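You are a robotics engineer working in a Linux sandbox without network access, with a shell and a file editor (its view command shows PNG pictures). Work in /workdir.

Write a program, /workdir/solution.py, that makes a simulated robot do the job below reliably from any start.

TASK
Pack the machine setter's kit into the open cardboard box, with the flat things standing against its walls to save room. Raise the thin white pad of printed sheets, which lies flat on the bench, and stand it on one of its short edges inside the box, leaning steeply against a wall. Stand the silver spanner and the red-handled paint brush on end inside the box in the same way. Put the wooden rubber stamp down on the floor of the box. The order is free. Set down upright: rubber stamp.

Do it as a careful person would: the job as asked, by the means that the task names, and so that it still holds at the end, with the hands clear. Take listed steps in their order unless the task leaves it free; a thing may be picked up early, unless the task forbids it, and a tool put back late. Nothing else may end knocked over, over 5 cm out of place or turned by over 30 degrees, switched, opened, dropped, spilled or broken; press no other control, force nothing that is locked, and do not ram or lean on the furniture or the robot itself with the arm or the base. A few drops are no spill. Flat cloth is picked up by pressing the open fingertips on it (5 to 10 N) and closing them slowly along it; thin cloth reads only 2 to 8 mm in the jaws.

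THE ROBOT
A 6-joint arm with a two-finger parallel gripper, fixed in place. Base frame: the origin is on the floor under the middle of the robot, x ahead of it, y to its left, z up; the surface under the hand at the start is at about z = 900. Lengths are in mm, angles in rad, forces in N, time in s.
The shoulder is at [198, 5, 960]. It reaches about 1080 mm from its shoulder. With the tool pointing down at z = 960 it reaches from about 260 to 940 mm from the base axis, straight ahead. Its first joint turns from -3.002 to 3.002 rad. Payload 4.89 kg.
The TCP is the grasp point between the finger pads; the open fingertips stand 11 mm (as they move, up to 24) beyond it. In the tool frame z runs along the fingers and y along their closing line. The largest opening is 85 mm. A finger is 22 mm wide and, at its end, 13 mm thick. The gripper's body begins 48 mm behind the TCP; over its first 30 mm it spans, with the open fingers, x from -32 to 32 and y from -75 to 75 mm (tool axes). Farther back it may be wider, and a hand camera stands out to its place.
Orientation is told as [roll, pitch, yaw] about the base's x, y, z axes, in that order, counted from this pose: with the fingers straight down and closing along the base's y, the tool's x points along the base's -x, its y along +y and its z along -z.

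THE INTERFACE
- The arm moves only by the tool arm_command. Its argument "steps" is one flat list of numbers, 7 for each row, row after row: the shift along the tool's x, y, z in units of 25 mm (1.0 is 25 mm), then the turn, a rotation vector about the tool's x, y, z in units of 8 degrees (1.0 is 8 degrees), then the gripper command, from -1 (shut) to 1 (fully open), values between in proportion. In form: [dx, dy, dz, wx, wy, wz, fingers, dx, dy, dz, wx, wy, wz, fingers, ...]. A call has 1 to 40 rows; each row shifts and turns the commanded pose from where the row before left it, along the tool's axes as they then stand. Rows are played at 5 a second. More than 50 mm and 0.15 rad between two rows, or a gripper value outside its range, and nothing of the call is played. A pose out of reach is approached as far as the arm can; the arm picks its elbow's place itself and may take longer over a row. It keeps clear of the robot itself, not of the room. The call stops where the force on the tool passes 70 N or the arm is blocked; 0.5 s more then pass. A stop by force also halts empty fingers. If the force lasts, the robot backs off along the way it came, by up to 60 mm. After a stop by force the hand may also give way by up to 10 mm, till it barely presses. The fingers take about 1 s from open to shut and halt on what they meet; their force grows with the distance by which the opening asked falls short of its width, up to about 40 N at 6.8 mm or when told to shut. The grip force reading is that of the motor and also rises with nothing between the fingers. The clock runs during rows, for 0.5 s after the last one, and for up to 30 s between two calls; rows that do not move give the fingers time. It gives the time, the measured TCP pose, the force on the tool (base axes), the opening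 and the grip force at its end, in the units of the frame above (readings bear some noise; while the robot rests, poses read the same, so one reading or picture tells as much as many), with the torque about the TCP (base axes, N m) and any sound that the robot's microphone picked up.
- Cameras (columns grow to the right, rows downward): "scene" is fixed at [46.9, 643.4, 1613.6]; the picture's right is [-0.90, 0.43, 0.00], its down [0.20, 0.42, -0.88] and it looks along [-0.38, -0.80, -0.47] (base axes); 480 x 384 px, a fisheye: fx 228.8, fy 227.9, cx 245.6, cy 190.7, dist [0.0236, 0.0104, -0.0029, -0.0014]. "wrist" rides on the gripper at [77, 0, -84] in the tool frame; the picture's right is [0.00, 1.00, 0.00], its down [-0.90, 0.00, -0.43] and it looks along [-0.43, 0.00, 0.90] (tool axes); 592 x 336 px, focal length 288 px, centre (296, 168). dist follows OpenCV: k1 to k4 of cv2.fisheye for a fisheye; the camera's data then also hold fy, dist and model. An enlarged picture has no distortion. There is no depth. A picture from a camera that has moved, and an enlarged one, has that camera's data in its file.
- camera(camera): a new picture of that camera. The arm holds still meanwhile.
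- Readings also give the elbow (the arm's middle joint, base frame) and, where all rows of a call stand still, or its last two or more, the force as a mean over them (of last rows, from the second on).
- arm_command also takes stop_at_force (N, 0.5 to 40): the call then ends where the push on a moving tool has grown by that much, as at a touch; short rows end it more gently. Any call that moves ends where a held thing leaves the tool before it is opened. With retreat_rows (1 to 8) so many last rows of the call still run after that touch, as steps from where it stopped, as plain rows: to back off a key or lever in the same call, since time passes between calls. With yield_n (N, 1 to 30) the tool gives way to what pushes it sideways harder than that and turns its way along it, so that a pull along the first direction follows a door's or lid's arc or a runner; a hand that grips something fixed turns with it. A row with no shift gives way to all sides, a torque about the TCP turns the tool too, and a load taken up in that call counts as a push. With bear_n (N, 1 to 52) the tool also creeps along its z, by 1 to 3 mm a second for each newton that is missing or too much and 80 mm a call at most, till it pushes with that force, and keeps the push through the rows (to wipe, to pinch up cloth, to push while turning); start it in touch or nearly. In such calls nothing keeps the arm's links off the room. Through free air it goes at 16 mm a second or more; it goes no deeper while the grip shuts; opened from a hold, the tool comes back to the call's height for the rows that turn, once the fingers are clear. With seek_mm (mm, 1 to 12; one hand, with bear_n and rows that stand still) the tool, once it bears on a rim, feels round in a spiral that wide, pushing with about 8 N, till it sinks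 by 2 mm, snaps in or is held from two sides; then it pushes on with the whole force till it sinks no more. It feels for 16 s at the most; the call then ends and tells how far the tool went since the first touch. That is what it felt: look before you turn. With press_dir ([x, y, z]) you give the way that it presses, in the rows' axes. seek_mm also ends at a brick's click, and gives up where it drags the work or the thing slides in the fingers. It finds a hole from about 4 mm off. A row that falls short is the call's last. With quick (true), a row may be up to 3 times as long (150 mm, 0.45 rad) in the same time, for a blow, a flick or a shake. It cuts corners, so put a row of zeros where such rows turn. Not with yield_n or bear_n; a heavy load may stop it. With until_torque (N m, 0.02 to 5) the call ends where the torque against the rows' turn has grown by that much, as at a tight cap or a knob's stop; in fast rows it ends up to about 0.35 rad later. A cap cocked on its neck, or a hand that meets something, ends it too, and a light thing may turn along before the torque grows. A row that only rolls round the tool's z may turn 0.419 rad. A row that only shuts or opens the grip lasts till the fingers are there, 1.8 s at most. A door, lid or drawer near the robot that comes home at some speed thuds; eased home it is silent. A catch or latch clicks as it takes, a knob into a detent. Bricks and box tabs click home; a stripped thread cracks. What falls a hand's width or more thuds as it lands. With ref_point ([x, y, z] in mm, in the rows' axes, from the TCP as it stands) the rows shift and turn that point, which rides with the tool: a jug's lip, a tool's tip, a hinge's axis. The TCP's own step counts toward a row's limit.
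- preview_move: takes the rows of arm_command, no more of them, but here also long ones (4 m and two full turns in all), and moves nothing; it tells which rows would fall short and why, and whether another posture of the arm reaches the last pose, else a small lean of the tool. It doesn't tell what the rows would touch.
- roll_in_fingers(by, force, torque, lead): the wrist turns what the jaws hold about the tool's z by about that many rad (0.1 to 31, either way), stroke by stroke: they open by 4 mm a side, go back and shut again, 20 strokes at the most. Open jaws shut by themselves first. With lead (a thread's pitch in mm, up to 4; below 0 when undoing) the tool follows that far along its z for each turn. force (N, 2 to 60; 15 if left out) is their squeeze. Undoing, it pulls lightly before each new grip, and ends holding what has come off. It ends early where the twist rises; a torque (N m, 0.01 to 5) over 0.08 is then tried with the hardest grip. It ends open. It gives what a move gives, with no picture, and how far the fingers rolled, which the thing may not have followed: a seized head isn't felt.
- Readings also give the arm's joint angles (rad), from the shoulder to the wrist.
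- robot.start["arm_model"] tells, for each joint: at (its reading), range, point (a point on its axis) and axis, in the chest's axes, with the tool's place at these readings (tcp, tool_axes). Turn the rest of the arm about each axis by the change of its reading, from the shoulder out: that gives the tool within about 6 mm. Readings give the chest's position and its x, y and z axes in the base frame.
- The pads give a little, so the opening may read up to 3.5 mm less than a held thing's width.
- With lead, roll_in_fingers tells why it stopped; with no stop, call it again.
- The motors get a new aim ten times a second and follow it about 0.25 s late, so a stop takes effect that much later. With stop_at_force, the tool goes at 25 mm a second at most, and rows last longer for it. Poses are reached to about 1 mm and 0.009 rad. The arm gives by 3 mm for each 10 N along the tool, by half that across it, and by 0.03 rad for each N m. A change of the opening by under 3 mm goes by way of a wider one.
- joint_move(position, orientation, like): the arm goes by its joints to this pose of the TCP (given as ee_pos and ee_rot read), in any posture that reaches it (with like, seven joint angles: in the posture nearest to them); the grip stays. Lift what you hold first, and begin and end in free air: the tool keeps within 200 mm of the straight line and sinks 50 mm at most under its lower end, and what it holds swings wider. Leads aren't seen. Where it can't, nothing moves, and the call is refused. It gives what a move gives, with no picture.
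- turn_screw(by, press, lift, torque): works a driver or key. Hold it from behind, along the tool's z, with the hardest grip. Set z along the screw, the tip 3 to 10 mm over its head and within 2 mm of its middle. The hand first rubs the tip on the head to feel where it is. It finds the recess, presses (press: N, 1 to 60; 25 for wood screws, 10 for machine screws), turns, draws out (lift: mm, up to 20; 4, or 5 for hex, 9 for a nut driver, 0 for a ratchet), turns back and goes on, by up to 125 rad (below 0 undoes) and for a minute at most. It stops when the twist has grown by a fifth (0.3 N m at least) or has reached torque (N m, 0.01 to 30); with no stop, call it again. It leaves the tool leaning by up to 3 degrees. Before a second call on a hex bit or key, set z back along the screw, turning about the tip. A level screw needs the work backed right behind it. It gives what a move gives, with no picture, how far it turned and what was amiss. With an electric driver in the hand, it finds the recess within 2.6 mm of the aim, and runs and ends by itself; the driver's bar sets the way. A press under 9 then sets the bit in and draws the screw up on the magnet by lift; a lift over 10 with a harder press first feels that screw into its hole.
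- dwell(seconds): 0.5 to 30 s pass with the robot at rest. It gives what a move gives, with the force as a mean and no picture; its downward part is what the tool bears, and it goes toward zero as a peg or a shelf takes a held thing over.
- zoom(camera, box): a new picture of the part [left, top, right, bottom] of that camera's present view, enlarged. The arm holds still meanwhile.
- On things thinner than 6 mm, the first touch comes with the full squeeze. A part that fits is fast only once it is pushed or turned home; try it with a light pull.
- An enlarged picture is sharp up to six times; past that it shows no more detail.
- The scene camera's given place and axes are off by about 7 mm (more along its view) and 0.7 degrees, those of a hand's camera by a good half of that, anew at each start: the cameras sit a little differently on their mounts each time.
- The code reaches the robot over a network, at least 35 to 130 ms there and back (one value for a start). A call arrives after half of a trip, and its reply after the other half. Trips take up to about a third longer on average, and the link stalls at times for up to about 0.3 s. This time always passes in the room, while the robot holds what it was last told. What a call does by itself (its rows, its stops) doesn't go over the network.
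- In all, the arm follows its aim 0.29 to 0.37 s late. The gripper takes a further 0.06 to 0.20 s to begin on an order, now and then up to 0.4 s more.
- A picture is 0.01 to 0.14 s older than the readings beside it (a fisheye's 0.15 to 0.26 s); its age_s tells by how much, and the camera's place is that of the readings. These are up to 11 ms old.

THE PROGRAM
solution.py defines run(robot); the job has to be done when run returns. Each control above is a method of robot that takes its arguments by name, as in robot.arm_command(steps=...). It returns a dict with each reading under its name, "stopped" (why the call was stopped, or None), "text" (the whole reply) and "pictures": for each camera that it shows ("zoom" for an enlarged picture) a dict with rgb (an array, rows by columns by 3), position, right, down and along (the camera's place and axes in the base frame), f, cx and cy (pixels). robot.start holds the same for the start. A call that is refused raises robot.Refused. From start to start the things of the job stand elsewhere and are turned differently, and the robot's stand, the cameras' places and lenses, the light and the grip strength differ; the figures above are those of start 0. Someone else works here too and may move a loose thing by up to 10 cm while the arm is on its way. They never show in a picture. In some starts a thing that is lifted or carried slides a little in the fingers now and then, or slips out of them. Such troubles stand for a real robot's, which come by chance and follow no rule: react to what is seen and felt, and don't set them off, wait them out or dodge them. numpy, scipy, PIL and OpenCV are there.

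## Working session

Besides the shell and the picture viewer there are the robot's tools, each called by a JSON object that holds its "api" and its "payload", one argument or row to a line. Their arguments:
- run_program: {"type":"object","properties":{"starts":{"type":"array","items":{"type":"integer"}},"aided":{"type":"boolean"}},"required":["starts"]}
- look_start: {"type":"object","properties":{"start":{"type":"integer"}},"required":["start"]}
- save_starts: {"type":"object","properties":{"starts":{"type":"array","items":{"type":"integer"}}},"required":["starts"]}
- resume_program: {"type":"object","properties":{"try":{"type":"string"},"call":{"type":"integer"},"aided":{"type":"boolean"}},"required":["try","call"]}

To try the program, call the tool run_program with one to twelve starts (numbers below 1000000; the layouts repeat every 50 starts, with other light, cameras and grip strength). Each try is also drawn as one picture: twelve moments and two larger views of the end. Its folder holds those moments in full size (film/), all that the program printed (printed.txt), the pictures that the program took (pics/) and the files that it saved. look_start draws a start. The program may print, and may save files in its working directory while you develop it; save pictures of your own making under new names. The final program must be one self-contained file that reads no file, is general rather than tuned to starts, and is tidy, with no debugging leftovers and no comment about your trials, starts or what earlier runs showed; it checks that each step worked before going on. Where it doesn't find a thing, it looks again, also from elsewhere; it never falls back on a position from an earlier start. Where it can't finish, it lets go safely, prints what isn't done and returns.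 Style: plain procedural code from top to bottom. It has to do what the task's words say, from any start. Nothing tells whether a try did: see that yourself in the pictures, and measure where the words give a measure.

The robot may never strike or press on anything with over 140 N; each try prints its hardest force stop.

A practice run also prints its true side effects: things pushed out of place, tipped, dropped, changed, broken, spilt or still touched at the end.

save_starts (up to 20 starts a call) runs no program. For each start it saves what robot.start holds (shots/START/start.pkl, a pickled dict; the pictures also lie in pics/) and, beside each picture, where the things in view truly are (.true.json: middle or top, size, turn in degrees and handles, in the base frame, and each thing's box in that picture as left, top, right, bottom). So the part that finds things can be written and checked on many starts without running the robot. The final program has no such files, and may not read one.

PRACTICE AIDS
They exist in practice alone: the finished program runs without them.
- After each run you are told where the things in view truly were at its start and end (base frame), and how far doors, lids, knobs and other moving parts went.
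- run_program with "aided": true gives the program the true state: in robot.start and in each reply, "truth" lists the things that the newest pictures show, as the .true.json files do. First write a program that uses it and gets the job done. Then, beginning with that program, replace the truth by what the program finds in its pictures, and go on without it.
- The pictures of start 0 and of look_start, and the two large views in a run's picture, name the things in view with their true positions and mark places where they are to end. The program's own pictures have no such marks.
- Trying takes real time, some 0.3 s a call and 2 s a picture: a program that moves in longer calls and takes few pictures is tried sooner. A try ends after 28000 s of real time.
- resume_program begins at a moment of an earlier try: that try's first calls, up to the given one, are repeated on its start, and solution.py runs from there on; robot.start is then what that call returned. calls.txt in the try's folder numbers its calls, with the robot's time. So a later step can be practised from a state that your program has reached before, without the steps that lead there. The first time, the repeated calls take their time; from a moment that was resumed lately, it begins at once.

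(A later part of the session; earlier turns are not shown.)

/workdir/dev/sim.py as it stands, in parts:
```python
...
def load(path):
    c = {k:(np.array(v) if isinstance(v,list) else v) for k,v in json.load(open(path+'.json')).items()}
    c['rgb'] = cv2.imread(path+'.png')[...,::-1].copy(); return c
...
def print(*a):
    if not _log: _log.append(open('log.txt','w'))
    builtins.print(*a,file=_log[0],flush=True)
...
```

```bash
cd /workdir && python - <<'EOF'
import pickle
d=pickle.load(open('shots/1/start.pkl','rb'))
for j in d['arm_model']['joints'] if 'joints' in d['arm_model'] else d['arm_model'].items(): print(j)
EOF
cat dev/x4.py dev/x5.py; sed -n 1,200p dev/sim.py | grep -n "def show" -A25
```

```text
('at', [0.4468, -0.25482, 0.0, 1.23534, 0.98053, 1.5708, 0.44715])
('range', [[-2.96706, 2.96706], [-1.65806, 1.95477], [0.0, 0.0], [0.03491, 2.86234], [-1.15192, 4.76475], [-2.96706, 2.96706], [-3.05433, 3.05433]])
('point', [[60.0, 0.0, 0.0], [0.4, 124.4, 0.0], [0.4, 124.4, 0.0], [-39.6, -40.0, 411.3], [254.0, 100.7, 629.5], [199.2, 215.3, 629.5], [289.3, 258.5, 529.4]])
('axis', [[0.0, 0.0, 1.0], [-0.4321, 0.9018, 0.0], [0.0, 0.0, 0.0], [-0.4321, 0.9018, 0.0], [0.4321, -0.9018, 0.0], [-0.9018, -0.4321, 0.0001], [0.0, -0.0001, -1.0]])
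('slides', [False, False, False, False, False, False, False])
('tcp', [289.3, 258.5, 387.4])
('tool_axes', [[-1.0, 0.0003, 0.0], [0.0003, 1.0, -0.0001], [0.0, -0.0001, -1.0]])
def stand(name, end, at, width, thick, half, wall, tilt=40, lean=14):
    T=S['T']; t=T[name]; a=hd(t['yaw'])*end; c=np.array(t['centre'],float); c[2]=900
    th=np.radians(tilt); z=-a*np.sin(th)-EZ*np.cos(th); x=-a*np.cos(th)+EZ*np.sin(th)
    R=np.c_[x,np.cross(z,x),z]; op=width+25
    corner=c+a*at; p=corner-R@[-11,0,ext(op)]
    print(name,'ik',ik(p,R))
    jmove(p+[0,0,260],R,G(op)); move(p+[0,0,8],R,G(op))
    move(p-[0,0,8],R,G(op),step=1,stop_at_force=3); show('touch'); print(' corner z',(S['p']+S['R']@[-11,0,ext(op)])[2])
    move(S['p']+[0,0,0.7+(ext(width)-ext(op))*np.cos(th)],R,G(op)); show('up')
    fingers(-1,7); show('shut'); truth([name])
    p0,R0=S['p'],S['R']
    foot=R0.T@(c-a*half-p0); top=R0.T@(c+a*half-p0); B=R0.T@np.c_[a,np.cross(EZ,a),EZ]
    move(p0+[0,0,30],R,-1,step=10); show('lift'); truth([name])
    move(p0+[0,0,300],R,-1); truth([name])
    box=T['carton']; n=hd(box['yaw']+90*wall); W=np.array(box['top'])+n*box['size'][wall%2]/2
    l=np.radians(lean); up=EZ*np.cos(l)+n*np.sin(l); face=-n*np.cos(l)+EZ*np.sin(l)
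    R=np.c_[up,np.cross(face,up),face]@B.T
    F=W-n*(min(2*half*np.sin(l),194*np.tan(l))+3); p=F-R@foot
    print('ik',ik(p,R),ik(p+[0,0,215]-n*30,R))
    jmove(p+[0,0,215]-n*30,R,-1); show('over'); truth([name])
    move(p+[0,0,25]-n*30,R,-1,step=25); move(p+[0,0,8],R,-1,step=10); truth([name])
    move(p-[0,0,10],R,-1,step=1,stop_at_force=2); show('floor'); print(' dz',S['p']-p); truth([name,'box'])
    play([[0,0,0,0,0,0,G(width+g)] for g in (-3,0,3,6,9,12,15,15,15)]); show('open'); truth([name])
    move(S['p']-R[:,2]*50,R,G(width+15),step=10); truth([name]); move(S['p']+[0,0,150],R,G(width+15)); truth([name,'box'])
def run(robot):
    S['robot']=robot; take(robot.start); truth(cam='scene')
    jmove([520,-20,1330],tool(0,0.2),-1); truth(['carton'])
    stand('spanner',-1,53,13,6,87,3)
    stand('brush',1,35,48,15,110,1)
    jmove([560,-20,1300],tool(0,0.3),-1); truth(['spanner','brush'])
def run(robot):
    S['robot']=robot; take(robot.start); truth(cam='scene')
    jmove([520,-20,1330],tool(0,0.2),-1); T=truth(['carton'])
    edge=382; psi=15
    t=T['sheets']; a=hd(t['yaw']); c=np.array(t['centre'],float); c[2]=906
    h=hd(psi); goal=np.array([edge,380,906])+h*26
    op=62; R=frame(-EZ,np.cross(EZ,a)); p=c+a*8+EZ*ext(op)
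    jmove(p+[0,0,300],R,G(op)); move(p+[0,0,8],R,G(op)); move(p-[0,0,8],R,G(op),step=1.5,stop_at_force=3); show('touch')
    play([[0,0,0,0,0,0,G(op)]]*5,bear_n=8); show('bear')
    p1=goal+h*8; p1[2]=S['p'][2]; R1=frame(-EZ,np.cross(EZ,h))
    move(p1,R1,G(op),step=10,turn=0.05,bear_n=8); show('dragged'); print(goal); truth(['sheets'])
    move(S['p']+[0,0,20],R1,G(op),step=5); truth(['sheets'])
    move(S['p']+[0,0,200],R1,G(op)); truth(['sheets'])
    t=T['sheets']; h=hd(t['yaw']); c=np.array(t['centre'],float); c[2]=900
    E=c-h*74; Fr=c+h*74; dl=np.radians(28); ov=28; gap=44
    z=h*np.cos(dl)-EZ*np.sin(dl); up=h*np.sin(dl)+EZ*np.cos(dl)
    R=frame(z,up); print('cam side',R[:,0])
    p=E+z*(ov-ext(gap))+up*(gap/2-5)
    print(ik(p,R),ik(p-z*50+[0,0,150],R))
    jmove(p-z*50+[0,0,150],R,G(gap)); show('pre'); move(p-z*50,R,G(gap)); truth(['sheets']); move(p,R,G(gap),step=8); show('in'); truth(['sheets']); truth(cam='scene')
    poses=[]
    for k in np.linspace(0,1,8)[1:]:
        b=k*(dl-np.radians(5.5)); E2=Fr-h*148*np.cos(b)+EZ*148*np.sin(b)
        poses.append((E2+z*(ov-ext(gap))+up*(gap/2-5*(1-k)),R))
    play(rows_through(poses,G(gap),step=6)); show('raised'); truth(['sheets'])
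    play([[0,0,0,0,0,0,G(g)] for g in np.linspace(gap,0,12)]+[[0,0,0,0,0,0,-1]]*3); show('shut'); truth(['sheets'])
    t=T['sheets']; print('in hand',S['R'].T@(t['centre']-S['p']))
    move(S['p']+[0,0,30]+h*30,R,-1,step=10); truth(['sheets'])
    R=frame(-EZ,h); move(c+h*80+[0,0,200],R,-1,step=20,turn=0.08); truth(['sheets']); show('hang')
    move(S['p']+[0,0,200],R,-1); truth(['sheets']); print('in hand',S['R'].T@(T['sheets']['centre']-S['p']))
    box=T['carton']; wall=2; n=hd(box['yaw']+90*wall); W=np.array(box['top'])+n*box['size'][wall%2]/2
    def Rb(b): return frame(-EZ*np.cos(b)+n*np.sin(b),n)
    b=np.radians(20); R=Rb(b); L=148-ov+24; F=W-n*38
    p=F-R[:,2]*L+[0,0,1]
    jmove(p+[0,0,215],R,-1); show('over'); truth(['sheets']); move(p+[0,0,10],R,-1,step=25); truth(['sheets'])
    move(p-[0,0,12],R,-1,step=1,stop_at_force=2); show('floor'); print(S['p']-p); truth(['sheets','box'])
    gap=16
    play([[0,0,0,0,0,0,G(g)] for g in (3,6,9,12,14,16,16,16)]); show('open'); truth(['sheets'])
    poses=[]
    for k in np.linspace(0,1,10)[1:]:
        R=Rb(np.radians(20+10*k)); lean=np.radians(20-27*k); r=120+10*k
        tip=F-n*3+(EZ*np.cos(lean)-n*np.sin(lean))*r
        poses.append((tip-R@[0,-gap/2,ext(gap)],R))
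    play(rows_through(poses,G(gap),step=5)); show('pushed'); truth(['sheets','box'])
    move(S['p']+[0,0,30],R,G(gap),step=4); truth(['sheets','box'])
    move(S['p']+[0,0,150],R,G(gap)); truth(['sheets','box'])
    jmove([560,-20,1300],tool(0,0.1),-1); truth(['sheets','box'])
68:def show(tag=''):
69-    r=S['r']; print(tag, 't', r['t'], 'p', r['ee_pos'], 'rot', r['ee_rot'], 'F', r['ft_force'], 'M', r['moment'], 'w', r['grip_width'], r['gripper_force'], 'q', r['joint angles'], r['stopped'])
70-def project(c, P):
71-    d = np.asarray(P, float) - c['position']
72-    x, y, z = d @ np.asarray(c['right']), d @ np.asarray(c['down']), d @ np.asarray(c['along'])
73-    if c.get('model') == 'fisheye':
74-        r = np.hypot(x, y); th = np.arctan2(r, z); k = c['dist']
75-        td = th*(1+k[0]*th**2+k[1]*th**4+k[2]*th**6+k[3]*th**8)
76-        return np.stack([c['cx']+c['f']*td*x/r, c['cy']+c['fy']*td*y/r], -1)
77-    return np.stack([c['cx']+c['f']*x/z, c['cy']+c['f']*y/z], -1)
78-def zoom_at(cam, P, w):
79-    c = S['robot'].camera(camera=cam)['pictures'][cam]
80-    H, W = c['rgb'].shape[:2]; h = w*H/W
81-    u, v = project(c, P); u = np.clip(u, w/2, W-w/2); v = np.clip(v, h/2, H-h/2)
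82-    return S['robot'].zoom(camera=cam, box=[float(u-w/2), float(v-h/2), float(u+w/2), float(v+h/2)])['pictures']['zoom']
83-def fingers(g, n=6): return play([[0,0,0,0,0,0,g]]*n)
84-def load(path):
85-    c = {k:(np.array(v) if isinstance(v,list) else v) for k,v in json.load(open(path+'.json')).items()}
86-    c['rgb'] = cv2.imread(path+'.png')[...,::-1].copy(); return c
87-def plane_view(c, o, a, b, w, h, mm=1.0):
88-    i, j = np.meshgrid(np.arange(int(w/mm))*mm, np.arange(int(h/mm))*mm)
89-    P = np.asarray(o,float) + i[...,None]*np.asarray(a,float) + j[...,None]*np.asarray(b,float)
90-    uv = (project(c, P)-0.5).astype(np.float32)
91-    return cv2.remap(c['rgb'], uv[...,0], uv[...,1], cv2.INTER_CUBIC)
92-def G(w): return float(np.clip(w/42.5-1,-1,1))
93-def ext(w): return np.sqrt(57.5**2-(w/2-5.5)**2)-33.3
--
111:def show(tag=''):
112-    r=S['r']; print(tag, 't', r['t'], 'p', r['ee_pos'], 'F', r['ft_force'], 'M', r['moment'], 'w', r['grip_width'], r['gripper_force'], 'q', S['q'], (r['stopped'] or '')[:60])
113-def truth(pr=(), cam='wrist'):
114-    r=S['robot'].camera(camera=cam); T=S.setdefault('T',{})
115-    for t in r['truth']:
116-        k=t['name'].split()[-1]; T[k]=t
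117-        if k in pr: print('   T',k,t.get('centre',t.get('top')),'yaw',t.get('yaw'),'tilt',t.get('tilt'),t.get('foot_top_z'))
118-    return T
```

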